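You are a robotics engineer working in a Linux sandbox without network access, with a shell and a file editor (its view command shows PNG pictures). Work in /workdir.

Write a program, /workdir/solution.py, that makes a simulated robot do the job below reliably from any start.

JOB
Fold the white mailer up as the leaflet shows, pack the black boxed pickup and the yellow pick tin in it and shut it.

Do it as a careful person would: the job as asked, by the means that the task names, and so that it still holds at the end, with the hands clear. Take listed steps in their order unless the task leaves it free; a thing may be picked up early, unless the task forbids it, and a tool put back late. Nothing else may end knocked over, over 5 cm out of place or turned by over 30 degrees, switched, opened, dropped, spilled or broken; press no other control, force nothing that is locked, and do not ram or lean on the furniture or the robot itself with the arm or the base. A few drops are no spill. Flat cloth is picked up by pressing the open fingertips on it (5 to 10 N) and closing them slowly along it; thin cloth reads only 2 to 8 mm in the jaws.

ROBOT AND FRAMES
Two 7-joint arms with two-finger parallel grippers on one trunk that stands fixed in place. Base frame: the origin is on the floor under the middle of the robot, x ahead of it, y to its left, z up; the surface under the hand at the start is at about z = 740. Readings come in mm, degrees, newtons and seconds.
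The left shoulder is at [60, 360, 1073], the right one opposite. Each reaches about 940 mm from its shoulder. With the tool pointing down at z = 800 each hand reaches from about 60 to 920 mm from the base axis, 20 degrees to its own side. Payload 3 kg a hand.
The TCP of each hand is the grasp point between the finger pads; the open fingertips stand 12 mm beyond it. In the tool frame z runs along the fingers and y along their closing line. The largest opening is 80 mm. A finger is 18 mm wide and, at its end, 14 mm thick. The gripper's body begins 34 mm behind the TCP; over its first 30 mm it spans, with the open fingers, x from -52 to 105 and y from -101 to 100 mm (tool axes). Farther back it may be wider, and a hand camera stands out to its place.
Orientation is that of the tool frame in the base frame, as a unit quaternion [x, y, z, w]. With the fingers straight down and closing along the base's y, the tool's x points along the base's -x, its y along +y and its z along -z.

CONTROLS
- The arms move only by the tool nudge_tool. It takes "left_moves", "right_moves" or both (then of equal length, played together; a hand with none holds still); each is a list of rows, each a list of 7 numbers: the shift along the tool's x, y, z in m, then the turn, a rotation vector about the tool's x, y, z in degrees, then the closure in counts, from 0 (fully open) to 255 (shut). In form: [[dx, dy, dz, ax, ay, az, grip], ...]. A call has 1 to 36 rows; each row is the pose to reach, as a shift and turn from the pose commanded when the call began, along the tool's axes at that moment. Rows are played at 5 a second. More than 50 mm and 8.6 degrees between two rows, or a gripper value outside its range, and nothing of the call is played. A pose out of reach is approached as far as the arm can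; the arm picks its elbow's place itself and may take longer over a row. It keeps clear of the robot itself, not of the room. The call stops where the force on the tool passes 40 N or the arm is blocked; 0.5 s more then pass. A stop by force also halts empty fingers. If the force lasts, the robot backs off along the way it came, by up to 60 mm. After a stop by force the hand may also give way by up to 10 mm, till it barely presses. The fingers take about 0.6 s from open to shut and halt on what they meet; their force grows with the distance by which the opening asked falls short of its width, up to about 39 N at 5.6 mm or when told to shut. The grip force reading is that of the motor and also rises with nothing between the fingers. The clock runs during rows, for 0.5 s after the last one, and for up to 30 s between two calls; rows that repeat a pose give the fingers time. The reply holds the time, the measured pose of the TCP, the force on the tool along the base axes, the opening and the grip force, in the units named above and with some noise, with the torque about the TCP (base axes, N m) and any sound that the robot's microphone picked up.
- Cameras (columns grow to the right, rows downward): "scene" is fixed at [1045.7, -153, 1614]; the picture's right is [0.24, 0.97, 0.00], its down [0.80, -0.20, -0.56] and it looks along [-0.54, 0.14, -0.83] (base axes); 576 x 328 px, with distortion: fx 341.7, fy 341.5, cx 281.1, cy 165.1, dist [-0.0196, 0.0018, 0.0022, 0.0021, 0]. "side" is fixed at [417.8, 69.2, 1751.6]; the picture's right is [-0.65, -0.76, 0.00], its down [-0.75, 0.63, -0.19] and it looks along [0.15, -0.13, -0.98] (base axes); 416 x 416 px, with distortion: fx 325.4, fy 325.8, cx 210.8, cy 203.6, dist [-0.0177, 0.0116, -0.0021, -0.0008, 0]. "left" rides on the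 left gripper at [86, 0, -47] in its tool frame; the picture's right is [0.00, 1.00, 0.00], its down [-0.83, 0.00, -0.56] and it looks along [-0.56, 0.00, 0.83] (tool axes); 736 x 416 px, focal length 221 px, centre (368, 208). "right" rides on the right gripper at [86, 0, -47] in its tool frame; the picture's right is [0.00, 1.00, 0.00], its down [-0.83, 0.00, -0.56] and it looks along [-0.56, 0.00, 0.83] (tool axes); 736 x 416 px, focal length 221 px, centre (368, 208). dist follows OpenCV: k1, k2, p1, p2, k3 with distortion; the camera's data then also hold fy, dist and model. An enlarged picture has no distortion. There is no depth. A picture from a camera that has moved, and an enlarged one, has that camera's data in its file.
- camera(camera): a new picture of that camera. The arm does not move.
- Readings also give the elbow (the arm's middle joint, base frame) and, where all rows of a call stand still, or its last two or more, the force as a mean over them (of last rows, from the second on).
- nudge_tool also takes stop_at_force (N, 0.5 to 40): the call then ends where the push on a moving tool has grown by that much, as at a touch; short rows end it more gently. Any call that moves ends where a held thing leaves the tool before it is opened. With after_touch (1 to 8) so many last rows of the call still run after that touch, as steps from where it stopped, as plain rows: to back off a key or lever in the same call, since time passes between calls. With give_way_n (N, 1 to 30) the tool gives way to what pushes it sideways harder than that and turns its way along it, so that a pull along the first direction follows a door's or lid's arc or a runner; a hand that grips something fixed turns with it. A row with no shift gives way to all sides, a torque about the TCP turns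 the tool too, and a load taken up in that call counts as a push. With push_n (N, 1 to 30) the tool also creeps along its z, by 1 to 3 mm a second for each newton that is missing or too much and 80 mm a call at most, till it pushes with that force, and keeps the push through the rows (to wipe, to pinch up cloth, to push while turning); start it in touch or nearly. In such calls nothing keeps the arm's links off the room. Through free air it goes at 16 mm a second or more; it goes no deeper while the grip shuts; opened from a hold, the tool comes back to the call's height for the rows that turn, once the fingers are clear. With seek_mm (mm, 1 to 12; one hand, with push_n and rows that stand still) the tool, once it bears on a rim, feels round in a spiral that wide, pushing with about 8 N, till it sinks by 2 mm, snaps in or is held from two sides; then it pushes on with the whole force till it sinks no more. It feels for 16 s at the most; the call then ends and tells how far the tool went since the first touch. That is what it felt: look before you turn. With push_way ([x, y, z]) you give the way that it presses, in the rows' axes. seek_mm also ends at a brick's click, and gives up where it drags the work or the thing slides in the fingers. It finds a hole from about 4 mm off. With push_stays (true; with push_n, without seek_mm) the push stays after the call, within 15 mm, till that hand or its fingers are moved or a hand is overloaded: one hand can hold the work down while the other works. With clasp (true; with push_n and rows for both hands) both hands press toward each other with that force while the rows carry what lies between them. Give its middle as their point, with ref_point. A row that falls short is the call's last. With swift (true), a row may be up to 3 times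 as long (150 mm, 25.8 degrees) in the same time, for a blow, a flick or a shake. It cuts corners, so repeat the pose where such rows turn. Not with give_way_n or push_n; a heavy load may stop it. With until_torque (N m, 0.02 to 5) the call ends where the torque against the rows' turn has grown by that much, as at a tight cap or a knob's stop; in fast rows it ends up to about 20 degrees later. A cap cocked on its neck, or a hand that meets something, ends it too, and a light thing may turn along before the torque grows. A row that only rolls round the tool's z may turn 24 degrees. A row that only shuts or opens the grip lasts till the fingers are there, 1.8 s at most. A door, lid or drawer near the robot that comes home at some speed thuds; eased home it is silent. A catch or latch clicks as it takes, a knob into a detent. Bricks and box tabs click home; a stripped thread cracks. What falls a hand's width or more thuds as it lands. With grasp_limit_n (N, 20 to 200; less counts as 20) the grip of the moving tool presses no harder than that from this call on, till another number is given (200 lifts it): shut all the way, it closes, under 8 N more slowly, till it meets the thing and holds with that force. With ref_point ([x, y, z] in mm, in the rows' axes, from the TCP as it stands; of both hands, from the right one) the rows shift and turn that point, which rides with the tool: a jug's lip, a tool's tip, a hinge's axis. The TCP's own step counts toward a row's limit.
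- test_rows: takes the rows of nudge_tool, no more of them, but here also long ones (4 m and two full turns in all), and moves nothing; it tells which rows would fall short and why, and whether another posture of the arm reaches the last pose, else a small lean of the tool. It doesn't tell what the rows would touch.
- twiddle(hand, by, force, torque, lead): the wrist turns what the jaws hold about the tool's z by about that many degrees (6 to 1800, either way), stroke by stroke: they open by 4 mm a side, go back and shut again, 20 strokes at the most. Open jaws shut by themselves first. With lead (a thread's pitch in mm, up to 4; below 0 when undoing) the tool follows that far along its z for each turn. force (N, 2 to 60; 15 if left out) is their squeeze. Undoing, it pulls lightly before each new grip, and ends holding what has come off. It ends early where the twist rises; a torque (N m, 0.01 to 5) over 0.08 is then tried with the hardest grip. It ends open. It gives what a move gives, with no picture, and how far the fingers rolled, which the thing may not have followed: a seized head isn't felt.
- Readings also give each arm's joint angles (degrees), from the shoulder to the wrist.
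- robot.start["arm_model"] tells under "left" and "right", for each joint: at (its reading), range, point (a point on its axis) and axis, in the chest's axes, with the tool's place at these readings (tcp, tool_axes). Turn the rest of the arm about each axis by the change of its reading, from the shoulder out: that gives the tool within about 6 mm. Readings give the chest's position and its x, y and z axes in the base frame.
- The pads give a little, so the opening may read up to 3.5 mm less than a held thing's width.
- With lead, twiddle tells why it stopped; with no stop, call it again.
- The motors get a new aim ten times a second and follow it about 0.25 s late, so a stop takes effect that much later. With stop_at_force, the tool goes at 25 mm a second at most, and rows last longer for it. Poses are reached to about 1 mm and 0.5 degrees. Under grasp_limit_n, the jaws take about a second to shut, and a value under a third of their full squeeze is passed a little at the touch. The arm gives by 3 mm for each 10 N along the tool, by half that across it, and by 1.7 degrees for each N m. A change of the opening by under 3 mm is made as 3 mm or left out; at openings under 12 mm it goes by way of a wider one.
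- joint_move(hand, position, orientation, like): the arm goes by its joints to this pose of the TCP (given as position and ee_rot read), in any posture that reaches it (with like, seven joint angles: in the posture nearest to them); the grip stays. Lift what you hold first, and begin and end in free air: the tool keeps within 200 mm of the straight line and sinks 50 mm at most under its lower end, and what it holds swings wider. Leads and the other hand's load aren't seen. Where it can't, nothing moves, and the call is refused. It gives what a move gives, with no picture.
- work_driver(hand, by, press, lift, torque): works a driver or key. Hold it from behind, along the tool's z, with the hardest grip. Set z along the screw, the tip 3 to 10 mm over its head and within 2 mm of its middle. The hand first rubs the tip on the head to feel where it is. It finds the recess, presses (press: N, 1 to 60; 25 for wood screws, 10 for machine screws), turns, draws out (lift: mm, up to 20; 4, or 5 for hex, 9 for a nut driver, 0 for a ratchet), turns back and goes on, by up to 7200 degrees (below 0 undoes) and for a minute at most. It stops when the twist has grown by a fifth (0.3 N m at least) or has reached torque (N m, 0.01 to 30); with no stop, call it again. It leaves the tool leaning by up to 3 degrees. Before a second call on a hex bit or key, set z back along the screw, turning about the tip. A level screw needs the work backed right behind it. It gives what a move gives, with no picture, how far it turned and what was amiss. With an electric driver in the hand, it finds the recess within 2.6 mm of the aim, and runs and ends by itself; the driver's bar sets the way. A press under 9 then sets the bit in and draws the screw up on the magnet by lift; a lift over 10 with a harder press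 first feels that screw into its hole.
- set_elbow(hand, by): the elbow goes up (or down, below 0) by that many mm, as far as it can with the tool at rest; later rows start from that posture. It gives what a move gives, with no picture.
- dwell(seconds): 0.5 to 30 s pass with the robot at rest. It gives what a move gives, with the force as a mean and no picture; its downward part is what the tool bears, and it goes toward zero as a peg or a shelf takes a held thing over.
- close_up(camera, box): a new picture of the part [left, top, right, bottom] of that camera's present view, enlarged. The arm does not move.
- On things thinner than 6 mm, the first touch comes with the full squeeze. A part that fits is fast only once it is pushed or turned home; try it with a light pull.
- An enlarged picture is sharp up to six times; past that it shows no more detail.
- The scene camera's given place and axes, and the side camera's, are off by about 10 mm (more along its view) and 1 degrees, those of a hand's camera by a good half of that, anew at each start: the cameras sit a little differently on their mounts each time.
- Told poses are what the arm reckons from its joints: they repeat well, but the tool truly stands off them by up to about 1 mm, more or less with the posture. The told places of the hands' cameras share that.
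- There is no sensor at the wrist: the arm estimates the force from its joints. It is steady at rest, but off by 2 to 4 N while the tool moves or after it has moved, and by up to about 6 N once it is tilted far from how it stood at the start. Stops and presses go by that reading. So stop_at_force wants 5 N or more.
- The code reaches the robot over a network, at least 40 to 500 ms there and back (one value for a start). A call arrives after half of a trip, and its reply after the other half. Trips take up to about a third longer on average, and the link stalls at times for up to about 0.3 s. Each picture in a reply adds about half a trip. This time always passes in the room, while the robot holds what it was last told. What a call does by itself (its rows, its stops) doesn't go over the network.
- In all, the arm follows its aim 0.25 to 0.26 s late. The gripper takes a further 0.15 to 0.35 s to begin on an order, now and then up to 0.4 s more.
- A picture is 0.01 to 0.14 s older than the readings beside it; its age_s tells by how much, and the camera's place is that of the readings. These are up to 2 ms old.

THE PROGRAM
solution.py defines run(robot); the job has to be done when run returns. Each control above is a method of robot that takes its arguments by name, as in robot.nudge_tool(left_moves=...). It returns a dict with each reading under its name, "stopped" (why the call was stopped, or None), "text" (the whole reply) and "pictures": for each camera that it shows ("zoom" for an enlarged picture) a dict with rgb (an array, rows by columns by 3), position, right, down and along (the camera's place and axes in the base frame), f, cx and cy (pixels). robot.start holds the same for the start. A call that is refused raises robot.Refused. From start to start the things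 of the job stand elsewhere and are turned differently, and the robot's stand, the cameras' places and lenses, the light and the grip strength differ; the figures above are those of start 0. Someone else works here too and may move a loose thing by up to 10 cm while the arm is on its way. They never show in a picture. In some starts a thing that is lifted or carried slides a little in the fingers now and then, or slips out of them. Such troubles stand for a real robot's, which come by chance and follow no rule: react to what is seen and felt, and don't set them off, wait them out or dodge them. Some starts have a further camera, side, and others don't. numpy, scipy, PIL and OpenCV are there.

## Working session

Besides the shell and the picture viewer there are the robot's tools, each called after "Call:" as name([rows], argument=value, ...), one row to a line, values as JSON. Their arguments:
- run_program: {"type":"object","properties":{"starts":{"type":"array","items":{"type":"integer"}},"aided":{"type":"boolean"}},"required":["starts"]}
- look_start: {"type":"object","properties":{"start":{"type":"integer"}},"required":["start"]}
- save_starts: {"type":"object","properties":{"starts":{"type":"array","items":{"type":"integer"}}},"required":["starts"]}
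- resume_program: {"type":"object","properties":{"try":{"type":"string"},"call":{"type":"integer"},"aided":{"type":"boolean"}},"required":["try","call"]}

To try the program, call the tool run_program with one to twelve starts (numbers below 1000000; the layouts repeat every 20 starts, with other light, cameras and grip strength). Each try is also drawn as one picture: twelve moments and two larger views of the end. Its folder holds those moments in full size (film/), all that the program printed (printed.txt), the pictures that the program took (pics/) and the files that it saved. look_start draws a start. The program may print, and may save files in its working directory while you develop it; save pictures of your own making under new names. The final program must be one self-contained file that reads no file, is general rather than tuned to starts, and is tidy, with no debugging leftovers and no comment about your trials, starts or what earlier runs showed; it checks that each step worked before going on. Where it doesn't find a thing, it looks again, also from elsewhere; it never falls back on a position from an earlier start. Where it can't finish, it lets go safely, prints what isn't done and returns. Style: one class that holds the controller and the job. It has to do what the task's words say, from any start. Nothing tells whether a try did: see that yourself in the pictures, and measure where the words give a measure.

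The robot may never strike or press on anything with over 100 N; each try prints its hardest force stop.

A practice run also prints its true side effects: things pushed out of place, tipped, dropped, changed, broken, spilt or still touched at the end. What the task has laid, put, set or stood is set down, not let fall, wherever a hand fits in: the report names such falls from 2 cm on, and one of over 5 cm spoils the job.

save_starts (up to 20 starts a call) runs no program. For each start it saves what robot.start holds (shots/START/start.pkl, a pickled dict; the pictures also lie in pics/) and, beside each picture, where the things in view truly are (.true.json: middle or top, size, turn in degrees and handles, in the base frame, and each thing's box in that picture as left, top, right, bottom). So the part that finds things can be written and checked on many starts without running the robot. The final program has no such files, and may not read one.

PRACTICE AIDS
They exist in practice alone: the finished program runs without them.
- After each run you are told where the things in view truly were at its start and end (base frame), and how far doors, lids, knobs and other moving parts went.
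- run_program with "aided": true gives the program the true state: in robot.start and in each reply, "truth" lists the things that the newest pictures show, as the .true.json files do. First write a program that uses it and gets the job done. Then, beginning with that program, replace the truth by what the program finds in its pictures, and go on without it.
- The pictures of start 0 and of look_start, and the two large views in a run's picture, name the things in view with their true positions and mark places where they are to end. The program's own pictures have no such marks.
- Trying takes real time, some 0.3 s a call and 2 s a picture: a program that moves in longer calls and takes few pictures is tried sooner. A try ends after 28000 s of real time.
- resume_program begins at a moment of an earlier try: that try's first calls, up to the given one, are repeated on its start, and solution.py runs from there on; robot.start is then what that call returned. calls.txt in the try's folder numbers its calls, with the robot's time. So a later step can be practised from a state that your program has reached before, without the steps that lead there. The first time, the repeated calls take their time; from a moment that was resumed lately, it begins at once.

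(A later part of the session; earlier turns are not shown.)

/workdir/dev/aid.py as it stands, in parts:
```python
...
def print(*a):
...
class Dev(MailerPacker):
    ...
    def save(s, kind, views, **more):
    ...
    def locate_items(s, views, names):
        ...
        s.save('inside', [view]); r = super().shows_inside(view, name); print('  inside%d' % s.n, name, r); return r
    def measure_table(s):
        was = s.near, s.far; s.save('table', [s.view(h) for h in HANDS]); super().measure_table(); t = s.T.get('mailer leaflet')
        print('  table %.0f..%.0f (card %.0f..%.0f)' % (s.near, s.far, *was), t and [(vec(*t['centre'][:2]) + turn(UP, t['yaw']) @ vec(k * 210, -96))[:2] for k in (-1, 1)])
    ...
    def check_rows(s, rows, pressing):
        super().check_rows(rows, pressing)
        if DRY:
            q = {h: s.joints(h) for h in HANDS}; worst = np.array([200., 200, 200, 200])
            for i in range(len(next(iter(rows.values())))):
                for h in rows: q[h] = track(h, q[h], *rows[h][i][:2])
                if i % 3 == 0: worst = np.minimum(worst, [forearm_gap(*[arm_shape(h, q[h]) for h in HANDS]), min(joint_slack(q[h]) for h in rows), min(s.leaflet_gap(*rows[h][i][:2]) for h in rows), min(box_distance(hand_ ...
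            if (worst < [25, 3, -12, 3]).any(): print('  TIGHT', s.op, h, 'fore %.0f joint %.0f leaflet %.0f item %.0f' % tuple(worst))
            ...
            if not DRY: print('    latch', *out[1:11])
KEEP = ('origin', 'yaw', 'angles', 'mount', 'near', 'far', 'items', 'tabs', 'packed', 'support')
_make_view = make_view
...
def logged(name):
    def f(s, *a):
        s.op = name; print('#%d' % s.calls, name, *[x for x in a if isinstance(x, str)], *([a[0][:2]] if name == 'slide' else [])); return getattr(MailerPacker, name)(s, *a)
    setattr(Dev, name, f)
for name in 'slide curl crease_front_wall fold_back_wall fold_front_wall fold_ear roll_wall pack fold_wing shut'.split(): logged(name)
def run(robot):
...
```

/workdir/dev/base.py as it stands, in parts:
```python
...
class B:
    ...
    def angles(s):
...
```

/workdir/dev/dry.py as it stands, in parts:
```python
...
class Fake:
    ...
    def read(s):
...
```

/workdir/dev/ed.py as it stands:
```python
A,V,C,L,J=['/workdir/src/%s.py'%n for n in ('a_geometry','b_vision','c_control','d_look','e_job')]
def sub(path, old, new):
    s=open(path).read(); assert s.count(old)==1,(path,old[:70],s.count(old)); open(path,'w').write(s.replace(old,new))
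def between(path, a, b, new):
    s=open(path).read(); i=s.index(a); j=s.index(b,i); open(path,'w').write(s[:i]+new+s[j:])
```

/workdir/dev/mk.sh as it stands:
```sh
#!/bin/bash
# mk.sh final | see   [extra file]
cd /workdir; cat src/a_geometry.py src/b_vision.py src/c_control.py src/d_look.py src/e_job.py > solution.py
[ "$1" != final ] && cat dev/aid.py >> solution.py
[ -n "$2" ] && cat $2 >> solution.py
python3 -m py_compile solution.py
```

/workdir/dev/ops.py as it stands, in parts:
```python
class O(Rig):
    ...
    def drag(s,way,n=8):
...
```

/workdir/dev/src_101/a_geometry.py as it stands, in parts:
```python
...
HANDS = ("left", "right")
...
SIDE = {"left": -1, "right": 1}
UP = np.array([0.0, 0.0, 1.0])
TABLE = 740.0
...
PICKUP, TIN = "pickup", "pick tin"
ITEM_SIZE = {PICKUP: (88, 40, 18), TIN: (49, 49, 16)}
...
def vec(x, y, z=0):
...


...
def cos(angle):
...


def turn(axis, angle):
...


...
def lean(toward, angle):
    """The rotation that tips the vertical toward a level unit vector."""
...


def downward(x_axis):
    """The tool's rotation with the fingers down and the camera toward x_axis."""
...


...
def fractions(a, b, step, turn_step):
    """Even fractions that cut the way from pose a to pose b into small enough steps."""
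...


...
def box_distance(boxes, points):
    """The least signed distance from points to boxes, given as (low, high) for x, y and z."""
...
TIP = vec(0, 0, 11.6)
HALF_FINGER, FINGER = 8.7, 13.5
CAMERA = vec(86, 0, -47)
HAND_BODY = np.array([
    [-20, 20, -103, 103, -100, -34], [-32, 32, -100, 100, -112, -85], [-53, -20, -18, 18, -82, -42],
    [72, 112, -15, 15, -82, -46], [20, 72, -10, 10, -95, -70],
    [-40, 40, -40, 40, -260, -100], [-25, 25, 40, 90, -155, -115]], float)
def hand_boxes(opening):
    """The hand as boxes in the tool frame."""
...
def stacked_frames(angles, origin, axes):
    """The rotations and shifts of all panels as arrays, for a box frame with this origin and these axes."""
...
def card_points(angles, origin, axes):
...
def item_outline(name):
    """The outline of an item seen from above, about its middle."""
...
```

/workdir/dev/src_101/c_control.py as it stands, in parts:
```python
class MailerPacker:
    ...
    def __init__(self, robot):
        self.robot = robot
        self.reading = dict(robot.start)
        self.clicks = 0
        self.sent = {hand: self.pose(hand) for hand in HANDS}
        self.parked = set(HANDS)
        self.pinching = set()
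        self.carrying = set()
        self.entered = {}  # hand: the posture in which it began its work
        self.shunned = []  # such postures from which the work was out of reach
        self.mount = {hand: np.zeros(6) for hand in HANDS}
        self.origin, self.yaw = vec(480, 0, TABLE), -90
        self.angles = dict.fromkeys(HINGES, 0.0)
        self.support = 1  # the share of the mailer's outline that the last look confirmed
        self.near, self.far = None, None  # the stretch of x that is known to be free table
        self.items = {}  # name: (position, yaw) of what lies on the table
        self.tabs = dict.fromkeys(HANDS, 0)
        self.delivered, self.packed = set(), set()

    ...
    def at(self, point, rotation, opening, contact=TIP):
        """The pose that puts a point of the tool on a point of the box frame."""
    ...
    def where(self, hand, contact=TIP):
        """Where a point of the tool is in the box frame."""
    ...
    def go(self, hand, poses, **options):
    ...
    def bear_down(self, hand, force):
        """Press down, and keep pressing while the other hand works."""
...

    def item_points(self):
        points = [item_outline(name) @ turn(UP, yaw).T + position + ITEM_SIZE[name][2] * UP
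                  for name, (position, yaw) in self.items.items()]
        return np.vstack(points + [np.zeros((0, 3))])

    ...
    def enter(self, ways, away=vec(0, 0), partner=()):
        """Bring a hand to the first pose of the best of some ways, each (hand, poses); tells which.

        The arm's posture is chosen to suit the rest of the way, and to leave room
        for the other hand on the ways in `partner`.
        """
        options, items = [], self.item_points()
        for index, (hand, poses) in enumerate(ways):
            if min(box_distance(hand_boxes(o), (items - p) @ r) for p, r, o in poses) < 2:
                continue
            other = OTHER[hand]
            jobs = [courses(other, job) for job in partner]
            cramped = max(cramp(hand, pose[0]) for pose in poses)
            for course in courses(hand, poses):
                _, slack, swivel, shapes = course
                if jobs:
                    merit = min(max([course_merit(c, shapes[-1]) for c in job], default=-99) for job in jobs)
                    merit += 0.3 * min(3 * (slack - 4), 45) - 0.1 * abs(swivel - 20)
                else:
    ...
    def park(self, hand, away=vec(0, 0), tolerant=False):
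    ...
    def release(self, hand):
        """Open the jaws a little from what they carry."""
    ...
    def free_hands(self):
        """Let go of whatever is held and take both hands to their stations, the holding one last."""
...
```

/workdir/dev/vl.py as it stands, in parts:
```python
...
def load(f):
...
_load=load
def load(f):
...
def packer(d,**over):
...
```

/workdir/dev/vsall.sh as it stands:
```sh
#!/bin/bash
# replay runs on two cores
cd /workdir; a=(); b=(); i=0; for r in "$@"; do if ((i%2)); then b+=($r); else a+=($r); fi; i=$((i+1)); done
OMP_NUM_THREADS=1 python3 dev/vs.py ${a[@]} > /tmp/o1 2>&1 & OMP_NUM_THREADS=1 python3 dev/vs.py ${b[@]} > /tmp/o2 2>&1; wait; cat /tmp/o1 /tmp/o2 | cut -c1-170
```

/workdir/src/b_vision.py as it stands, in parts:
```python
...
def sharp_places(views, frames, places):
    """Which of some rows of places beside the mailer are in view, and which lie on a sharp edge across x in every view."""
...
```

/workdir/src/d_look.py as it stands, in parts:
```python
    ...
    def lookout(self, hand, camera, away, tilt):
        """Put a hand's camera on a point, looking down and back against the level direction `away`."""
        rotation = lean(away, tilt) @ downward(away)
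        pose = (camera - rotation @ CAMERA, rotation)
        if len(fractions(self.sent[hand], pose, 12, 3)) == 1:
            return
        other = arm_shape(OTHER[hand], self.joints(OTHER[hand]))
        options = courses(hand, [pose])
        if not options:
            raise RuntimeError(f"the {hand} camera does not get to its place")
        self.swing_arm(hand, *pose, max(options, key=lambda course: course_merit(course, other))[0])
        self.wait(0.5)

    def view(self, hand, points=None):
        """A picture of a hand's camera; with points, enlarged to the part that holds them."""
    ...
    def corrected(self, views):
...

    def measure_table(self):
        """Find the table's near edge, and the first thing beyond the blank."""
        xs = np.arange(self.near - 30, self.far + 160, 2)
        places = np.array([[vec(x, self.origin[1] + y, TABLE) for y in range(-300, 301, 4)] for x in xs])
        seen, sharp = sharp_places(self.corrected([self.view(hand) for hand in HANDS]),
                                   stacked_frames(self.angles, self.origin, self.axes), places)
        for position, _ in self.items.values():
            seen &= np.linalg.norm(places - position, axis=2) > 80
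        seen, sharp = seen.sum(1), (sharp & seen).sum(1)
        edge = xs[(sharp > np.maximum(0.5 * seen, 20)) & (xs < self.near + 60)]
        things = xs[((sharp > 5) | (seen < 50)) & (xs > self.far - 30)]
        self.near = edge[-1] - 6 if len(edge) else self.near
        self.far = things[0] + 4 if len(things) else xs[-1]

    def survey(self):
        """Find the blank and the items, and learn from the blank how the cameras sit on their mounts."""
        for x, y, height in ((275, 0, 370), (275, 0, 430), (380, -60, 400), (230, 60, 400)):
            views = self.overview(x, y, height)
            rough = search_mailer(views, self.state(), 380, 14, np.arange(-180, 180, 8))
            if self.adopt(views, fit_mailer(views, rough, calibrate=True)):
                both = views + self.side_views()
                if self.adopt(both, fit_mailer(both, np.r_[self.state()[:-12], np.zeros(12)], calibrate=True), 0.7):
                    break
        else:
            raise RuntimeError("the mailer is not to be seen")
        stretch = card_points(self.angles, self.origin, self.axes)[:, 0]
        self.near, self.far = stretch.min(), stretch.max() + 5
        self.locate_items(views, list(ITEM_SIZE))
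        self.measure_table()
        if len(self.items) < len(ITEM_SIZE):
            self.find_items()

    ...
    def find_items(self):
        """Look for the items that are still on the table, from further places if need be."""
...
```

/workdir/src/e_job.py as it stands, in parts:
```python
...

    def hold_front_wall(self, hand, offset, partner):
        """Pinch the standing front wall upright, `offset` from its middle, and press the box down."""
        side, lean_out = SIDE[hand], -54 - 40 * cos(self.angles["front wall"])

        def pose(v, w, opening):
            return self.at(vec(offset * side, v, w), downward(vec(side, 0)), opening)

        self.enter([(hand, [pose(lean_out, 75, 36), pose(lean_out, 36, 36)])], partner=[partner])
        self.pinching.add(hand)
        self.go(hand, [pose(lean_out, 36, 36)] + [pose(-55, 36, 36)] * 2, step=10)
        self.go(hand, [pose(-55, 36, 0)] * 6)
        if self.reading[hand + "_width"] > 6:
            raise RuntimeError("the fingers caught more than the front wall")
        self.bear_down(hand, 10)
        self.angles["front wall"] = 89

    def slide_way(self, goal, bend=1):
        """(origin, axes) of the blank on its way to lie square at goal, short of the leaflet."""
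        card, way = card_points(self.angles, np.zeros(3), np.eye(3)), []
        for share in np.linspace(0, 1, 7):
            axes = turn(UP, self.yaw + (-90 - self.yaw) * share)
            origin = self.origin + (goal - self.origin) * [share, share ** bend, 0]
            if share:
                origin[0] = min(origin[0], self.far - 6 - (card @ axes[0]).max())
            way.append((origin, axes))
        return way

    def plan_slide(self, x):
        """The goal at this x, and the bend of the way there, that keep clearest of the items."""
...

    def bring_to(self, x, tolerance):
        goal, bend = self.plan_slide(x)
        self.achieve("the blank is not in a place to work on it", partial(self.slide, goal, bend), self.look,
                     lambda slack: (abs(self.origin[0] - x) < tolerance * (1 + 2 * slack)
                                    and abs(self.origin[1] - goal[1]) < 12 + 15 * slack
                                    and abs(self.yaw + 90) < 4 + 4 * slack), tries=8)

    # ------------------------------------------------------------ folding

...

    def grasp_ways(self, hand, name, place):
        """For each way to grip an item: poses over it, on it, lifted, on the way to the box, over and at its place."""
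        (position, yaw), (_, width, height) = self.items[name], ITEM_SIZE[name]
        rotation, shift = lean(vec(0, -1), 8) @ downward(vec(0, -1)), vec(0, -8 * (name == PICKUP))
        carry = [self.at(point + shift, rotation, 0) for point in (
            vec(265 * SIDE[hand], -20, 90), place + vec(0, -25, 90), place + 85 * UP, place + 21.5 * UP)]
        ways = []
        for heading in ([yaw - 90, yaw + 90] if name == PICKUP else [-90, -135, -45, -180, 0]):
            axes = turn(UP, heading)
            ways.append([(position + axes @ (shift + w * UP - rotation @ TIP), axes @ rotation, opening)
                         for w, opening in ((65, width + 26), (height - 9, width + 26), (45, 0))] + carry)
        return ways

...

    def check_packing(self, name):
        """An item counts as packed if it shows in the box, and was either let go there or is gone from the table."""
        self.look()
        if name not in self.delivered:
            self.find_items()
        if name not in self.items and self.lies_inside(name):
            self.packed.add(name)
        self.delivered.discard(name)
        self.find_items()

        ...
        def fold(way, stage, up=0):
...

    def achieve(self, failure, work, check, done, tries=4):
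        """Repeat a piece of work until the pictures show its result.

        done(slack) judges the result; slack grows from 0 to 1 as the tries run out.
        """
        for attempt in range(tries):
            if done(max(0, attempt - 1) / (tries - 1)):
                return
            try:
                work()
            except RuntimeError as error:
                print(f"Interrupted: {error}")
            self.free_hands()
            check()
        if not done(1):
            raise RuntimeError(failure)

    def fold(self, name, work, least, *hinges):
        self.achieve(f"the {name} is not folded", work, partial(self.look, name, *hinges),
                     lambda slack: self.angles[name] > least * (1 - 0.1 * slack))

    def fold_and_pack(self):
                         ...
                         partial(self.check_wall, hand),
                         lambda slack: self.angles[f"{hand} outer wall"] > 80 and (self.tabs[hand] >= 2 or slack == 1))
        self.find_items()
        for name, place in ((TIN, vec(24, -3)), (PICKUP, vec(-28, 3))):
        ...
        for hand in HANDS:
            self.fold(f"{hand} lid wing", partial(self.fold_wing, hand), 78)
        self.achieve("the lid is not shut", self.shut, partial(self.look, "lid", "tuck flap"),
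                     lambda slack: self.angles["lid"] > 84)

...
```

```bash
cd /workdir && PYTHONPATH=dev python3 - <<'E'
from ed import *
# --- state
sub(C,'''        self.items = {}  # name: (position, yaw) of what lies on the table
''','''        self.berth = None  # where the mailer was put to be worked on
        self.items = {}  # name: (position, yaw) of what lies on the table
        self.obstacle = None  # an item that kept a hand from its work
''')
sub(C,'''        self.near, self.far = None, None  # the stretch''','''        self.near, self.far = 0, 2000  # the stretch''')
sub(C,'''    def item_points(self):
        points = [item_outline(name) @ turn(UP, yaw).T + position + ITEM_SIZE[name][2] * UP
                  for name, (position, yaw) in self.items.items()]''','''    def item_points(self, names=(PICKUP, TIN)):
        points = [item_outline(name) @ turn(UP, yaw).T + position + ITEM_SIZE[name][2] * UP
                  for name, (position, yaw) in self.items.items() if name in names]''')
sub(C,'''        options, items = [], self.item_points()
        for index, (hand, poses) in enumerate(ways):
            if min(box_distance(hand_boxes(o), (items - p) @ r) for p, r, o in poses) < 2:
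                continue
''','''        options, obstacles = [], []
        for index, (hand, poses) in enumerate(ways):
            met = [name for name in self.items
                   if min(box_distance(hand_boxes(o), (self.item_points([name]) - p) @ r) for p, r, o in poses) < 4]
            obstacles += met
            if met:
                continue
''')
sub(C,'''        if not options:
            raise RuntimeError("no arm gets there")''','''        if not options:
            self.obstacle = obstacles[0] if obstacles else None
            raise RuntimeError("no arm gets there")''')
# --- survey: the table's stretch is set only once it is measured
between(L,'    def measure_table(self):','    def survey(self):','''    def measure_table(self):
        """Find the table's near edge, and the first thing beyond the blank."""
        views = self.corrected([self.view(hand) for hand in HANDS])
        stretch = card_points(self.angles, self.origin, self.axes)[:, 0]
        near, far = stretch.min(), stretch.max() + 5
        xs = np.arange(near - 30, far + 160, 2)
        places = np.array([[vec(x, self.origin[1] + y, TABLE) for y in range(-300, 301, 4)] for x in xs])
        seen, sharp = sharp_places(views, stacked_frames(self.angles, self.origin, self.axes), places)
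        for position, _ in self.items.values():
            seen &= np.linalg.norm(places - position, axis=2) > 80
        seen, sharp = seen.sum(1), (sharp & seen).sum(1)
        edge = xs[(sharp > np.maximum(0.5 * seen, 20)) & (xs < near + 60)]
        things = xs[((sharp > 5) | (seen < 50)) & (xs > far - 30)]
        self.near = edge[-1] - 6 if len(edge) else near
        self.far = things[0] + 4 if len(things) else xs[-1]

''')
print(open(L).read()[open(L).read().index('    def survey'):][:1300])
E
```

```text
    def survey(self):
        """Find the blank and the items, and learn from the blank how the cameras sit on their mounts."""
        for x, y, height in ((275, 0, 370), (275, 0, 430), (380, -60, 400), (230, 60, 400)):
            views = self.overview(x, y, height)
            rough = search_mailer(views, self.state(), 380, 14, np.arange(-180, 180, 8))
            if self.adopt(views, fit_mailer(views, rough, calibrate=True)):
                both = views + self.side_views()
                if self.adopt(both, fit_mailer(both, np.r_[self.state()[:-12], np.zeros(12)], calibrate=True), 0.7):
                    break
        else:
            raise RuntimeError("the mailer is not to be seen")
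        stretch = card_points(self.angles, self.origin, self.axes)[:, 0]
        self.near, self.far = stretch.min(), stretch.max() + 5
        self.locate_items(views, list(ITEM_SIZE))
        self.measure_table()
        if len(self.items) < len(ITEM_SIZE):
            self.find_items()

    def look(self, *hinges):
        """Measure the mailer's place and folds; the named hinges may be far from what is expected."""
        if self.angles["back wall"] > 45:
            hinges += ("back wall", "tuck flap")
        for shift, height in ((0, 340), (-70, 390), (60, 390)):
            if self
```

```bash
cd /workdir && PYTHONPATH=dev python3 - <<'E'
from ed import *
between(L,'    def measure_table(self):','    def survey(self):','''    def measure_table(self, views):
        """Find the table's near edge, and the first thing beyond the blank."""
        xs = np.arange(self.near - 30, self.far + 160, 2)
        places = np.array([[vec(x, self.origin[1] + y, TABLE) for y in range(-300, 301, 4)] for x in xs])
        seen, sharp = sharp_places(self.corrected(views), stacked_frames(self.angles, self.origin, self.axes), places)
        for position, _ in self.items.values():
            seen &= np.linalg.norm(places - position, axis=2) > 80
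        seen, sharp = seen.sum(1), (sharp & seen).sum(1)
        edge = xs[(sharp > np.maximum(0.5 * seen, 20)) & (xs < self.near + 60)]
        things = xs[((sharp > 5) | (seen < 50)) & (xs > self.far - 30)]
        self.near = edge[-1] - 6 if len(edge) else self.near
        self.far = things[0] + 4 if len(things) else xs[-1]

''')
sub(L,'''        stretch = card_points(self.angles, self.origin, self.axes)[:, 0]
        self.near, self.far = stretch.min(), stretch.max() + 5
        self.locate_items(views, list(ITEM_SIZE))
        self.measure_table()
''','''        sides = [self.view(hand) for hand in HANDS]
        stretch = card_points(self.angles, self.origin, self.axes)[:, 0]
        self.near, self.far = stretch.min(), stretch.max() + 5
        self.locate_items(views, list(ITEM_SIZE))
        self.measure_table(sides)
''')
sub('dev/aid.py',"def measure_table(s):\n        was = s.near, s.far; s.save('table', [s.view(h) for h in HANDS]); super().measure_table();","def measure_table(s, views):\n        was = s.near, s.far; s.save('table', views); super().measure_table(views);")
sub('dev/aid.py',"KEEP = ('origin',","KEEP = ('berth', 'origin',")
sub('dev/aid.py',"'slide curl crease","'set_aside drag slide curl crease")
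sub('dev/aid.py',"if name == 'slide' else","if name in ('slide', 'drag') else")
sub('dev/aid.py',"99 * (s.op == 'pack')","99 * (s.op in ('pack', 'set_aside'))")

# --- holder without pressing, drag, bring_to
between(J,'    def hold_front_wall(','    def slide_way(','''    def pinch_front_wall(self, hand, offset, partner):
        """Pinch the standing front wall upright, `offset` from its middle."""
        side, lean_out = SIDE[hand], -54 - 40 * cos(self.angles["front wall"])

        def pose(v, w, opening):
            return self.at(vec(offset * side, v, w), downward(vec(side, 0)), opening)

        self.enter([(hand, [pose(lean_out, 75, 36), pose(lean_out, 36, 36)])], partner=partner)
        self.pinching.add(hand)
        self.go(hand, [pose(lean_out, 36, 36)] + [pose(-55, 36, 36)] * 2, step=10)
        self.go(hand, [pose(-55, 36, 0)] * 6)
        if self.reading[hand + "_width"] > 6:
            raise RuntimeError("the fingers caught more than the front wall")
        self.angles["front wall"] = 89

    def hold_front_wall(self, hand, offset, partner):
        self.pinch_front_wall(hand, offset, [partner])
        self.bear_down(hand, 10)

''')
between(J,'    def bring_to(','    # ------------------------------------------------------------ folding','''    def drag(self, goal, bend):
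        """Slide the mailer by its standing front wall."""
        hand, way = max(HANDS, key=lambda h: SIDE[h] * self.origin[1]), self.slide_way(goal, bend)
        self.pinch_front_wall(hand, 20, [])
        position, rotation, _ = self.sent[hand]
        held, attitude = (position - self.origin) @ self.axes, self.axes.T @ rotation
        self.go(hand, [(origin + axes @ held, axes @ attitude, 0) for origin, axes in way], step=6, turn_step=3)
        self.origin, self.yaw = way[-1][0], -90

    def bring_to(self, x, tolerance):
        self.berth = None
        goal, bend = self.plan_slide(x)
        self.achieve("the mailer is not in a place to work on it",
                     partial(self.drag if self.angles["front wall"] > 60 else self.slide, goal, bend), self.look,
                     lambda slack: (abs(self.origin[0] - x) < tolerance * (1 + 2 * slack)
                                    and abs(self.origin[1] - goal[1]) < 12 + 15 * slack
                                    and abs(self.yaw + 90) < 4 + 4 * slack), tries=8)
        self.berth = goal

''')
between(J,'    def grasp_ways(','    def check_packing(','''    def grasp_ways(self, name):
        """For each way to grip an item: the poses over it, on it, and with it lifted."""
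        (position, yaw), (_, width, height) = self.items[name], ITEM_SIZE[name]
        ways = []
        for heading in ([yaw - 90, yaw + 90] if name == PICKUP else [-90, -135, -45, -180, 0]):
            axes = turn(UP, heading)
            ways.append([(position + axes @ (GRIP[name] + w * UP - GRIP_ATTITUDE @ TIP), axes @ GRIP_ATTITUDE, opening)
                         for w, opening in ((65, width + 26), (height - 9, width + 26), (45, 0))])
        return ways

    def holds(self, hand, name):
        return -5 < self.reading[hand + "_width"] - ITEM_SIZE[name][1] < 4

    def pick_up(self, name, onward):
        """Lift an item by its upper half, in a posture that suits the poses onward(hand).  Tells the hand."""
        if name not in self.items:
            raise RuntimeError(f"the {name} is not to be seen")
        hand = "left" if self.items[name][0][1] > self.origin[1] else "right"
        ways = self.grasp_ways(name)
        hover = ways[self.enter([(hand, way + onward(hand)) for way in ways])][0]
        self.items.pop(name)
        self.locate_items([self.view(hand)], [name])
        ways = [way for way in (self.grasp_ways(name) if name in self.items else [])
                if len(fractions(hover, way[0], 25, 20)) == 1]
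        if not ways:
            raise RuntimeError(f"the {name} has moved")
        hover, grasp, lifted = ways[0]
        self.go(hand, [hover, grasp, grasp], step=10)
        self.go(hand, [(*grasp[:2], 0)] * 8, grasp_limit_n=20)
        self.items.pop(name)
        self.carrying.add(hand)
        self.carry(hand, name, [self.sent[hand]], [lifted])
        return hand

    def carry(self, hand, name, *legs):
        for poses in legs:
            self.go(hand, poses, step=25)
            if not self.holds(hand, name):
                raise RuntimeError(f"the {name} is not held well")

    def set_aside(self, name):
        """Put an item that is in the way down beside the front or the back of the mailer."""
        position = self.items[name][0]
        u = ((position - self.origin) @ self.axes)[0]
        places = [self.origin + self.axes @ vec(np.sign(u) * max(abs(u), 250), v) for v in (105, -105)]
        goal = max(places, key=lambda p: 10 * min(p[0] - self.near, self.far - p[0], 55) + np.linalg.norm(p - position))
        hand = self.pick_up(name, lambda hand: [])
        self.carry(hand, name, [(self.sent[hand][0] + goal - position, *self.sent[hand][1:])])
        self.free_hands()
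        self.find_items()

    def pack(self, name, place):
        """Lower an item into the box as far as the hand fits."""
        def onward(hand):
            points = [vec(265 * SIDE[hand], -20, 90), place + vec(0, -25, 90), place + 85 * UP, place + 21.5 * UP]
            return [self.at(point + GRIP[name], GRIP_ATTITUDE, 0) for point in points]

        hand = self.pick_up(name, onward)
        beside, front, above, inside = onward(hand)
        self.carry(hand, name, [beside])
        self.go(hand, [front, above], step=25)
        if self.holds(hand, name):
            self.go(hand, [inside], step=4, stop_at_force=9)
        if self.where(hand)[2] > 32:
            self.go(hand, [above, front, beside], step=25)
            raise RuntimeError(f"the {name} does not go into the box")
        self.delivered.add(name)
        self.release(hand)
        self.go(hand, [(*pose[:2], self.sent[hand][2]) for pose in (above, front)], step=15)
        self.park(hand)

''')
sub(A,'''CAMERA = vec(86, 0, -47)
''','''CAMERA = vec(86, 0, -47)
GRIP = {PICKUP: vec(0, -8), TIN: vec(0, 0)}  # where an item is gripped, from its middle
GRIP_ATTITUDE = lean(vec(0, -1), 8) @ downward(vec(0, -1))
''')
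between(J,'    def achieve(','    def fold(self','''    def make_room(self):
        """Square up a mailer that has been pushed off its place, and set aside an item that is in the way."""
        obstacle, self.obstacle = self.obstacle, None
        if self.berth is not None and (np.linalg.norm(self.origin - self.berth) > 40 or abs(self.yaw + 90) > 12):
            self.bring_to(self.berth[0], 8)
        elif obstacle in self.items:
            self.set_aside(obstacle)

    def achieve(self, failure, work, check, done, tries=5):
        """Repeat a piece of work until the pictures show its result.

        done(slack) judges the result; slack grows from 0 to 1 as the tries run out.
        """
        for attempt in range(tries):
            if done(max(0, attempt - 1) / (tries - 1)):
                return
            checks = [check]
            try:
                self.make_room()
                work()
            except RuntimeError as error:
                print(f"Interrupted: {error}")
                checks.append(self.find_items)
            self.free_hands()
            for look in checks:
                look()
        if not done(1):
            raise RuntimeError(failure)

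''')
E
grep -n "hold_front_wall" src/e_job.py; cat dev/dry.py | head -70; cat dev/dryall.sh
```

```text
29:    def hold_front_wall(self, hand, offset, partner):
279:            self.hold_front_wall(OTHER[hand], 68, way())
315:            self.hold_front_wall(OTHER[hand], 68, way)
332:        self.hold_front_wall(OTHER[hand], 68, way)
354:        self.hold_front_wall(OTHER[hand], 68, way)
405:        self.hold_front_wall(OTHER[hand], 30, way)
"fake robot: python3 dev/dry.py [starts]; runs solution.py (mk.sh truth) kinematically"
import sys,os,pickle,json,glob,time,numpy as np
os.chdir('/workdir'); G={}; exec(open('solution.py').read(),G); G['DRY']=True; Rot=G['Rotation']; H=G['HANDS']; fk=G['arm_frames']; track=G['track']
class Fake:
    class Refused(Exception): pass
    def __init__(s,n):
        d=pickle.load(open(f'shots/{n}/start.pkl','rb')); s.q={h:np.array(d[h+'_joint angles']) for h in H}; s.w={h:80 for h in H}; s.g={h:0 for h in H}; s.t=0; s.n=0; s.P=d['pictures']; s.item=0
        s.cmd={h:fk(h,s.q[h])[:2] for h in H}
        s.start={**s.read(),'pictures':s.P,'truth':[t for f in glob.glob(f'shots/{n}/pics/*.true.json') for t in json.load(open(f))['things']]}
    def read(s):
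        r={'time':s.t,'stopped':None,'text':'','pictures':{**s.P,'zoom':s.P['left']}}; s.n+=1
        for h in H:
            p,R=fk(h,s.q[h])[:2]; p[2]=max(p[2],754.5 if R[2,2]<-.999 else 0); r.update({h+'_position':p,h+'_ee_rot':Rot.from_matrix(R).as_quat(),h+'_force':[0,0,0],h+'_width':max(s.w[h],s.item),h+'_joint angles':s.q[h],h+'_grip_force':s.g[h]})
        return r
    def nudge_tool(s,**kw):
        if 'grasp_limit_n' in kw: s.item=0 if kw['grasp_limit_n']>100 else [s.w[h]-27 for h in H if h+'_moves' in kw][0]
        for h in H:
            p0,R0=s.cmd[h]; w0=s.w[h]
            for r in kw.get(h+'_moves',[]):
                s.cmd[h]=(p0+R0@np.array(r[:3])*1000,R0@Rot.from_rotvec(r[3:6],degrees=True).as_matrix()); s.q[h]=track(h,s.q[h],*s.cmd[h]); s.w[h]=80*(1-r[6]/255); s.t+=.2
            s.g[h]=10*(3<w0-s.w[h]<5)
            if np.linalg.norm(fk(h,s.q[h])[0]-s.cmd[h][0])>3: G['print']('  UNREACHED',h)
        s.t+=.7; return s.read()
    def joint_move(s,hand,position,orientation,like):
        s.cmd[hand]=(np.array(position),Rot.from_quat(orientation).as_matrix()); s.q[hand]=track(hand,np.array(like),*s.cmd[hand]); s.t+=3; return s.read()
    def dwell(s,seconds): s.t+=seconds; return s.read()
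    def camera(s,**k): return s.read()
    close_up=camera
for n in map(int,sys.argv[1:] or range(20)):
    out=[]; G['print']=lambda *a:out.append(' '.join(str(x) for x in a)); f=Fake(n); t=time.process_time()
    G['run'](f)
    if 'ALL' not in os.environ: out=[x.strip() for x in out if x[0]!='#' and x[:3]!='END' or 'slide' in x]
    print(n,'t=%.0f calls=%d cpu=%.0f'%(f.t,f.n,time.process_time()-t),*['\n   '+x[:130] for x in out[:int(os.environ.get('N',10))]],flush=True)
cd /workdir; sh dev/mk.sh see && (N=${N:-8} timeout 560 python3 dev/dry.py 0 1 2 3 4 5 6 7 8 9 > /tmp/d1.txt & N=${N:-8} timeout 560 python3 dev/dry.py 10 11 12 13 14 15 16 17 18 19 > /tmp/d2.txt; wait; cat /tmp/d1.txt /tmp/d2.txt | grep -v '#.* slide' | awk '/^[0-9]/{printf "\n%s %s",$1,$4;next}{$1=$1;printf " |%s",$0}')
```

```bash
cd /workdir && PYTHONPATH=dev python3 - <<'E'
from ed import *
sub(J,"        self.berth = goal\n","        self.berth = self.origin\n")
sub(J,'''        self.achieve("the lid is not shut"''','''        self.berth = None
        self.achieve("the lid is not shut"''')
sub(L,'''        xs = np.arange(self.near - 30, self.far + 160, 2)''','''        xs = np.arange(self.near - 120, self.far + 160, 2)''')
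sub(L,'''        edge = xs[(sharp > np.maximum(0.5 * seen, 20)) & (xs < self.near + 60)]
        things = xs[((sharp > 5) | (seen < 50)) & (xs > self.far - 30)]
        self.near = edge[-1] - 6 if len(edge) else self.near
''','''        edge = xs[((sharp > np.maximum(0.5 * seen, 20)) | (seen < 20)) & (xs < self.near + 60)]
        things = xs[((sharp > 5) | (seen < 50)) & (xs > self.far - 30)]
        self.near = edge[-1] - 6 if len(edge) else xs[0]
''')
E
python3 - <<'E'
exec(open('dev/vl.py').read())
for f in sorted(glob.glob('runs/101*/look004.pkl')):
    d=_load(f); d['state'].update(near=0,far=2000); st=_load(f)['state']
    import pickle; pickle.dump(d,open('/tmp/l.pkl','wb')); d=load('/tmp/l.pkl'); b=packer(d,near=st['near'],far=st['far']); b.measure_table(d['views']); print(f,d['kind'],round(st['near']),round(b.near),round(b.far))
E
FAR=40 sh dev/dryall.sh
```

```text
runs/101_start20/look004.pkl table 347 379 831
runs/101_start24/look004.pkl table 182 184 622
runs/101_start29/look004.pkl table 419 431 847
runs/101_start30/look004.pkl table 250 182 632
runs/101_start32/look004.pkl table 209 235 687
runs/101_start33/look004.pkl table 240 230 702
runs/101_start34/look004.pkl table 256 232 642
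runs/101_start38/look004.pkl table 197 183 621

0 cpu=7 |Interrupted: the move would hit the table |Interrupted: the move would hit the table |Interrupted: the move would hit the table |Interrupted: the move would hit the table
1 cpu=10 |Interrupted: the move would hit the table |Interrupted: the move would hit the table |Interrupted: the move would hit the table |Interrupted: the move would hit the table
2 cpu=8 |Interrupted: the move would hit the table |Interrupted: the move would hit the table |Interrupted: the move would hit the table |Interrupted: the move would hit the table
3 cpu=9 |Interrupted: the move would hit the table |Interrupted: the move would hit the table |Interrupted: the move would hit the table |Interrupted: the move would hit the table
4 cpu=37 |Interrupted: the move would hit the table |Interrupted: the move would hit the table |Interrupted: the move would hit the table |Interrupted: the move would hit the table
5 cpu=8 |Interrupted: the move would hit the table |Interrupted: the move would hit the table |Interrupted: the move would hit the table |Interrupted: the move would hit the table
6 cpu=9 |Interrupted: the move would hit the table |Interrupted: the move would hit the table |Interrupted: the move would hit the table |Interrupted: the move would hit the table
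7 cpu=9 |Interrupted: the move would hit the table |Interrupted: the move would hit the table |Interrupted: the move would hit the table |Interrupted: the move would hit the table
8 cpu=19 |Interrupted: the move would hit the table |Interrupted: the move would hit the table |Interrupted: the move would hit the table |Interrupted: the move would hit the table
9 cpu=8 |Interrupted: the move would hit the table |Interrupted: the move would hit the table |Interrupted: the move would hit the table |Interrupted: the move would hit the table
10 cpu=27 |Interrupted: the move would hit the table |Interrupted: the move would hit the table |Interrupted: the move would hit the table |Interrupted: the move would hit the table
11 cpu=8 |Interrupted: the move would hit the table |Interrupted: the move would hit the table |Interrupted: the move would hit the table |Interrupted: the move would hit the table
12 cpu=21 |Interrupted: the move would hit the table |Interrupted: the move would hit the table |Interrupted: the move would hit the table |Interrupted: the move would hit the table
13 cpu=10 |Interrupted: the move would hit the table |Interrupted: the move would hit the table |Interrupted: the move would hit the table |Interrupted: the move would hit the table
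14 cpu=9 |Interrupted: the move would hit the table |Interrupted: the move would hit the table |Interrupted: the move would hit the table |Interrupted: the move would hit the table
15 cpu=10 |Interrupted: the move would hit the table |Interrupted: the move would hit the table |Interrupted: the move would hit the table |Interrupted: the move would hit the table
16 cpu=8 |Interrupted: the move would hit the table |Interrupted: the move would hit the table |Interrupted: the move would hit the table |Interrupted: the move would hit the table
17 cpu=8 |Interrupted: the move would hit the table |Interrupted: the move would hit the table |Interrupted: the move would hit the table |Interrupted: the move would hit the table
18 cpu=9 |Interrupted: the move would hit the table |Interrupted: the move would hit the table |Interrupted: the move would hit the table |Interrupted: the move would hit the table
19 cpu=8 |Interrupted: the move would hit the table |Interrupted: the move would hit the table |Interrupted: the move would hit the table |Interrupted: the move would hit the table
```

```bash
cd /workdir && PYTHONPATH=dev python3 - <<'E'
from ed import *
sub('dev/dry.py',"p[2]=max(p[2],754.5 if R[2,2]<-.999 else 0);","p[2]+=max(0,2.7-G['hand_height'](p,R,s.w[h]))*(R[2,2]<-.95);")
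sub('dev/dry.py',"s.item=0 if kw['grasp_limit_n']>100 else [s.w[h]-27 for h in H if h+'_moves' in kw][0]","s.item=0 if kw['grasp_limit_n']>100 else [s.w[h]-27 for h in H if h+'_moves' in kw][0]; s.g=dict.fromkeys(H,0)")
E
FAR=40 sh dev/dryall.sh
```

```text
0 cpu=18
1 cpu=19
2 cpu=18
3 cpu=20
4 cpu=21
5 cpu=18
6 cpu=18
7 cpu=19
8 cpu=19
9 cpu=16
10 cpu=22
11 cpu=20 |ROUTE right 11 [ 30. -55. 81.] |TIGHT fold_wing right fore 200 joint -2 leaflet 121 item 200
12 cpu=19
13 cpu=19
14 cpu=20
15 cpu=18
16 cpu=20
17 cpu=19
18 cpu=19 |TIGHT slide left fore 156 joint 3 leaflet 200 item 44 |TIGHT slide left fore 125 joint 3 leaflet 61 item 53 |TIGHT fold_wing right fore 200 joint -389 leaflet 49 item 200
19 cpu=18
```

```bash
cd /workdir && FAR=40 ALL=1 N=60 python3 dev/dry.py 18 11 | cut -c1-120 | grep -v "curl\|ear"; sed -n '/def check_rows(s/,/def latch/p' dev/aid.py | head -3 >/dev/null
```

```text
18 t=1213 calls=506 cpu=20 
   #12 slide [317.8 -30. ] 
     TIGHT slide left fore 156 joint 3 leaflet 200 item 44 
     TIGHT slide left fore 125 joint 3 leaflet 61 item 53 
   #70 crease_front_wall 
   #91 fold_back_wall 
   #121 slide [465. -30.] 
   #145 fold_front_wall 
   #322 roll_wall left 
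   #354 roll_wall right 
   #392 pack pick tin 
   #422 pack pickup 
   #446 fold_wing left 
     TIGHT fold_wing right fore 200 joint -389 leaflet 49 item 200 
   #466 fold_wing right 
   #486 shut 
   END 1213 s cpu 20
11 t=1210 calls=506 cpu=20 
   #12 slide [386.6 -60. ] 
   #70 crease_front_wall 
   #91 fold_back_wall 
   #121 slide [465. -60.] 
   #145 fold_front_wall 
   #322 roll_wall left 
   #354 roll_wall right 
   #392 pack pick tin 
   #422 pack pickup 
   #446 fold_wing left 
     ROUTE right 11 [ 30. -55.  81.] 
     TIGHT fold_wing right fore 200 joint -2 leaflet 121 item 200 
   #466 fold_wing right 
   #486 shut 
   END 1210 s cpu 40
```

```bash
cd /workdir && sh dev/mk.sh see
```

```text
(no output)
```

Call:
run_program(starts=[49,58,50], aided=true)

```text
start 49: the program ran to its end; ended at 1433 s after 542 calls; force stops 0; side effects: none; picture: runs/104_start49/film.png
truly, at the start (base frame, mm): white mailer middle [553.0, 79.0, 741.0], turned -104.0 degrees; black boxed pickup middle [640.0, 368.0, 749.0], turned 36.0 degrees; white mailer inside top [557.0, 78.0, 743.0], turned -104.0 degrees; yellow pick tin middle [644.0, -305.0, 748.0], turned -75.0 degrees; white mailer left front ear middle [500.0, 204.0, 741.0], turned to -0.0 degrees (shut 90.0, open 0.0); white mailer left outer wall middle [582.0, 193.0, 741.0], turned to -0.0 degrees (shut 90.0, open 0.0); white mailer left wall top middle [590.0, 225.0, 741.0], turned to 0.0 degrees (shut 90.0, open 0.0); white mailer left inner wall middle [597.0, 257.0, 741.0], turned to 0.0 degrees (shut 90.0, open 0.0); white mailer front wall middle [472.0, 99.0, 741.0], turned to 0.0 degrees (shut 90.0, open 0.0); white mailer left back ear middle [659.0, 164.0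, 741.0], turned to 0.0 degrees (shut 90.0, open 0.0); white mailer back wall middle [634.0, 59.0, 741.0], turned to -0.0 degrees (shut 90.0, open 0.0); white mailer right front ear middle [447.0, -6.0, 741.0], turned to -0.0 degrees (shut 90.0, open 0.0); white mailer left lid wing middle [738.0, 134.0, 741.0], turned to 0.0 degrees (shut 90.0, open 0.0); white mailer right inner wall middle [508.0, -99.0, 741.0], turned to 0.0 degrees (shut 90.0, open 0.0); white mailer right outer wall middle [524.0, -35.0, 741.0], turned to -0.0 degrees (shut 90.0, open 0.0); white mailer right wall top middle [516.0, -67.0, 741.0], turned to 0.0 degrees (shut 90.0, open 0.0)
truly, at the end (base frame, mm): white mailer middle [483.0, -58.0, 741.0], turned -89.0 degrees; black boxed pickup middle [491.0, -28.0, 752.0], turned 2.0 degrees; white mailer inside top [487.0, -58.0, 743.0], turned -89.0 degrees; white mailer left wall top middle [483.0, 27.0, 801.0], turned to 87.4 degrees (shut 90.0, open 0.0); white mailer right wall top middle [484.0, -143.0, 801.0], turned to 87.7 degrees (shut 90.0, open 0.0); white mailer left lid wing middle [484.0, 19.0, 777.0], turned to 89.0 degrees (shut 90.0, open 0.0); white mailer left outer wall middle [483.0, 30.0, 771.0], turned to 89.5 degrees (shut 90.0, open 0.0); white mailer left front ear middle [452.0, 27.0, 770.0], turned to 89.5 degrees (shut 90.0, open 0.0); white mailer left inner wall middle [483.0, 23.0, 772.0], turned to 91.9 degrees (shut 90.0, open 0.0); white mailer right lid wing middle [485.0, -136.0, 777.0], turned to 89.0 degrees (shut 90.0, open 0.0); white mailer right outer wall middle [484.0, -147.0, 771.0], turned to 89.5 degrees (shut 90.0, open 0.0); white mailer right back ear middle [514.0, -143.0, 769.0],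 turned to 89.5 degrees (shut 90.0, open 0.0); white mailer left back ear middle [512.0, 27.0, 769.0], turned to 89.5 degrees (shut 90.0, open 0.0); white mailer right inner wall middle [484.0, -140.0, 772.0], turned to 91.6 degrees (shut 90.0, open 0.0); white mailer right front ear middle [454.0, -144.0, 770.0], turned to 89.5 degrees (shut 90.0, open 0.0); white mailer lid middle [484.0, -58.0, 798.0], turned to 91.3 degrees (shut 90.0, open 0.0)
truly, parts that move: white mailer left front ear turns from 90 (shut) to 0 (open) degrees: -0 at the start, -25.3 to 149.1 on the way, 89.5 at the end; white mailer left outer wall turns from 90 (shut) to 0 (open) degrees: -0 at the start, -2 to 90.6 on the way, 89.5 at the end; white mailer left wall top turns from 90 (shut) to 0 (open) degrees: 0 at the start, -5.5 to 88.8 on the way, 87.4 at the end; white mailer left inner wall turns from 90 (shut) to 0 (open) degrees: 0 at the start, 0 to 136.3 on the way, 91.9 at the end; white mailer front wall turns from 90 (shut) to 0 (open) degrees: 0 at the start, 0 to 147.2 on the way, 89.2 at the end; white mailer left back ear turns from 90 (shut) to 0 (open) degrees: 0 at the start, -22 to 141.9 on the way, 89.5 at the end; white mailer back wall turns from 90 (shut) to 0 (open) degrees: -0 at the start, -0.2 to 145.7 on the way, 91.2 at the end; white mailer right front ear turns from 90 (shut) to 0 (open) degrees: -0 at the start, -25.3 to 148.7 on the way, 89.5 at the end

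start 58: the program ran to its end; ended at 1609 s after 539 calls; force stops 0; side effects: none; picture: runs/104_start58/film.png
truly, at the start (base frame, mm): white mailer middle [327.0, -69.0, 741.0], turned -102.0 degrees; black boxed pickup middle [364.0, 270.0, 749.0], turned -23.0 degrees; white mailer inside top [331.0, -70.0, 743.0], turned -102.0 degrees; yellow pick tin middle [400.0, -388.0, 748.0], turned -109.0 degrees; mailer leaflet middle [739.0, -80.0, 873.0], turned -84.0 degrees; white mailer right lid wing middle [468.0, -201.0, 741.0], turned to 0.0 degrees (shut 90.0, open 0.0); white mailer right back ear middle [384.0, -193.0, 741.0], turned to 0.0 degrees (shut 90.0, open 0.0); white mailer tuck flap middle [565.0, -121.0, 741.0], turned to -0.0 degrees (shut 90.0, open 0.0); white mailer left lid wing middle [510.0, -8.0, 741.0], turned to 0.0 degrees (shut 90.0, open 0.0); white mailer lid middle [489.0, -105.0, 741.0], turned to -0.0 degrees (shut 90.0, open 0.0); white mailer right inner wall middle [288.0, -248.0, 741.0], turned to 0.0 degrees (shut 90.0, open 0.0); green t-shirt middle [866.0, -447.0, 774.0], its own corners (two of the hem, then the upper outer ends) [[797.0, -447.0, 742.0], [854.0, -448.0, 741.0], [894.0, -541.0, 741.0], [807.0, -365.0, 745.0]], the middle of its top edge [957.0, -453.0, 741.0], 21% lying open; white mailer right wall top middle [295.0, -217.0, 741.0], turned to 0.0 degrees (shut 90.0, open 0.0); napkin middle [882.0, 312.0, 758.0], its own corners [[906.0, 421.0, 741.0], [862.0, 339.0, 742.0], [846.0, 180.0, 741.0], [934.0, 288.0, 741.0]], 26% lying open; white mailer right outer wall middle [302.0, -185.0, 741.0], turned to -0.0 degrees (shut 90.0, open 0.0); white mailer left back ear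 middle [431.0, 19.0, 741.0], turned to 0.0 degrees (shut 90.0, open 0.0)
truly, at the end (base frame, mm): white mailer middle [432.0, -39.0, 741.0], turned -89.0 degrees; black boxed pickup middle [438.0, -11.0, 752.0], turned 2.0 degrees; white mailer inside top [436.0, -39.0, 743.0], turned -89.0 degrees; yellow pick tin middle [429.0, -67.0, 751.0], turned 160.0 degrees; white mailer left wall top middle [431.0, 46.0, 801.0], turned to 87.6 degrees (shut 90.0, open 0.0); white mailer right wall top middle [433.0, -124.0, 801.0], turned to 88.0 degrees (shut 90.0, open 0.0); white mailer left lid wing middle [432.0, 39.0, 777.0], turned to 89.0 degrees (shut 90.0, open 0.0); white mailer left outer wall middle [431.0, 50.0, 771.0], turned to 89.5 degrees (shut 90.0, open 0.0); white mailer right lid wing middle [434.0, -116.0, 777.0], turned to 89.0 degrees (shut 90.0, open 0.0); white mailer right outer wall middle [433.0, -127.0, 771.0], turned to 89.5 degrees (shut 90.0, open 0.0); white mailer right back ear middle [463.0, -124.0, 769.0], turned to 89.5 degrees (shut 90.0, open 0.0); white mailer left front ear middle [400.0, 46.0, 770.0], turned to 89.5 degrees (shut 90.0, open 0.0); white mailer left inner wall middle [431.0, 43.0, 772.0], turned to 91.7 degrees (shut 90.0, open 0.0); white mailer right inner wall middle [433.0, -120.0, 772.0], turned to 91.3 degrees (shut 90.0, open 0.0); white mailer left back ear middle [461.0, 47.0, 769.0], turned to 89.5 degrees (shut 90.0, open 0.0); white mailer right front ear middle [402.0, -124.0, 770.0], turned to 89.5 degrees (shut 90.0, open 0.0)
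truly, parts that move: white mailer right lid wing turns from 90 (shut) to 0 (open) degrees: 0 at the start, 0 to 147.1 on the way, 89 at the end; white mailer right back ear turns from 90 (shut) to 0 (open) degrees: 0 at the start, -22 to 143.5 on the way, 89.5 at the end; white mailer tuck flap turns from 90 (shut) to 0 (open) degrees: -0 at the start, -0 to 142.9 on the way, 88.2 at the end; white mailer left lid wing turns from 90 (shut) to 0 (open) degrees: 0 at the start, 0 to 145.6 on the way, 89 at the end; white mailer lid turns from 90 (shut) to 0 (open) degrees: -0 at the start, -1.5 to 91.3 on the way, 91.3 at the end; white mailer right inner wall turns from 90 (shut) to 0 (open) degrees: 0 at the start, 0 to 137.6 on the way, 91.3 at the end; white mailer right wall top turns from 90 (shut) to 0 (open) degrees: 0 at the start, -5.7 to 89.3 on the way, 88 at the end; white mailer right outer wall turns from 90 (shut) to 0 (open) degrees: -0 at the start, -2.2 to 90.6 on the way, 89.5 at the end

start 50: the program ran to its end; ended at 1624 s after 631 calls; force stops 1, the hardest at 44 N; side effects: none; picture: runs/104_start50/film.png
truly, at the start (base frame, mm): white mailer middle [365.0, -65.0, 741.0], turned -88.0 degrees; black boxed pickup middle [401.0, 262.0, 749.0], turned -76.0 degrees; white mailer inside top [369.0, -64.0, 743.0], turned -88.0 degrees; yellow pick tin middle [391.0, -375.0, 748.0], turned -94.0 degrees; white mailer right inner wall middle [371.0, -248.0, 741.0], turned to 0.0 degrees (shut 90.0, open 0.0); white mailer right wall top middle [370.0, -215.0, 741.0], turned to 0.0 degrees (shut 90.0, open 0.0); white mailer right back ear middle [451.0, -171.0, 741.0], turned to 0.0 degrees (shut 90.0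, open 0.0); white mailer right outer wall middle [369.0, -183.0, 741.0], turned to -0.0 degrees (shut 90.0, open 0.0); white mailer left lid wing middle [528.0, 39.0, 741.0], turned to 0.0 degrees (shut 90.0, open 0.0); white mailer right lid wing middle [535.0, -158.0, 741.0], turned to 0.0 degrees (shut 90.0, open 0.0); white mailer left back ear middle [444.0, 47.0, 741.0], turned to 0.0 degrees (shut 90.0, open 0.0); white mailer right front ear middle [287.0, -176.0, 741.0], turned to -0.0 degrees (shut 90.0, open 0.0); white mailer left inner wall middle [360.0, 118.0, 741.0], turned to 0.0 degrees (shut 90.0, open 0.0); white mailer left wall top middle [361.0, 86.0, 741.0], turned to 0.0 degrees (shut 90.0, open 0.0); white mailer left outer wall middle [362.0, 53.0, 741.0], turned to -0.0 degrees (shut 90.0, open 0.0); white mailer lid middle [531.0, -59.0, 741.0], turned to -0.0 degrees (shut 90.0, open 0.0)
truly, at the end (base frame, mm): white mailer middle [441.0, -60.0, 741.0], turned -91.0 degrees; black boxed pickup middle [446.0, -30.0, 752.0], turned -1.0 degrees; white mailer inside top [445.0, -60.0, 743.0], turned -91.0 degrees; yellow pick tin middle [437.0, -85.0, 751.0], turned 174.0 degrees; white mailer left wall top middle [443.0, 26.0, 801.0], turned to 87.3 degrees (shut 90.0, open 0.0); white mailer right wall top middle [439.0, -145.0, 801.0], turned to 87.8 degrees (shut 90.0, open 0.0); white mailer left lid wing middle [444.0, 18.0, 777.0], turned to 89.0 degrees (shut 90.0, open 0.0); white mailer left outer wall middle [443.0, 29.0, 771.0], turned to 89.5 degrees (shut 90.0, open 0.0); white mailer left front ear middle [412.0, 26.0, 770.0], turned to 89.5 degrees (shut 90.0, open 0.0); white mailer left inner wall middle [443.0,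 22.0, 772.0], turned to 92.0 degrees (shut 90.0, open 0.0); white mailer right lid wing middle [440.0, -137.0, 777.0], turned to 89.0 degrees (shut 90.0, open 0.0); white mailer right outer wall middle [439.0, -148.0, 771.0], turned to 89.5 degrees (shut 90.0, open 0.0); white mailer right back ear middle [469.0, -145.0, 769.0], turned to 89.5 degrees (shut 90.0, open 0.0); white mailer right inner wall middle [440.0, -141.0, 772.0], turned to 91.5 degrees (shut 90.0, open 0.0); white mailer left back ear middle [473.0, 25.0, 769.0], turned to 89.5 degrees (shut 90.0, open 0.0); white mailer right front ear middle [409.0, -144.0, 770.0], turned to 89.5 degrees (shut 90.0, open 0.0)
truly, parts that move: white mailer right inner wall turns from 90 (shut) to 0 (open) degrees: 0 at the start, 0 to 137.4 on the way, 91.5 at the end; white mailer right wall top turns from 90 (shut) to 0 (open) degrees: 0 at the start, -5.7 to 89.1 on the way, 87.8 at the end; white mailer right back ear turns from 90 (shut) to 0 (open) degrees: 0 at the start, -24.5 to 143.4 on the way, 89.5 at the end; white mailer right outer wall turns from 90 (shut) to 0 (open) degrees: -0 at the start, -2.2 to 90.6 on the way, 89.5 at the end; white mailer left lid wing turns from 90 (shut) to 0 (open) degrees: 0 at the start, 0 to 150.2 on the way, 89 at the end; white mailer right lid wing turns from 90 (shut) to 0 (open) degrees: 0 at the start, 0 to 148.3 on the way, 89 at the end; white mailer left back ear turns from 90 (shut) to 0 (open) degrees: 0 at the start, -24.5 to 142.6 on the way, 89.5 at the end; white mailer right front ear turns from 90 (shut) to 0 (open) degrees: -0 at the start, -27.4 to 150.1 on the way, 89.5 at the end
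```

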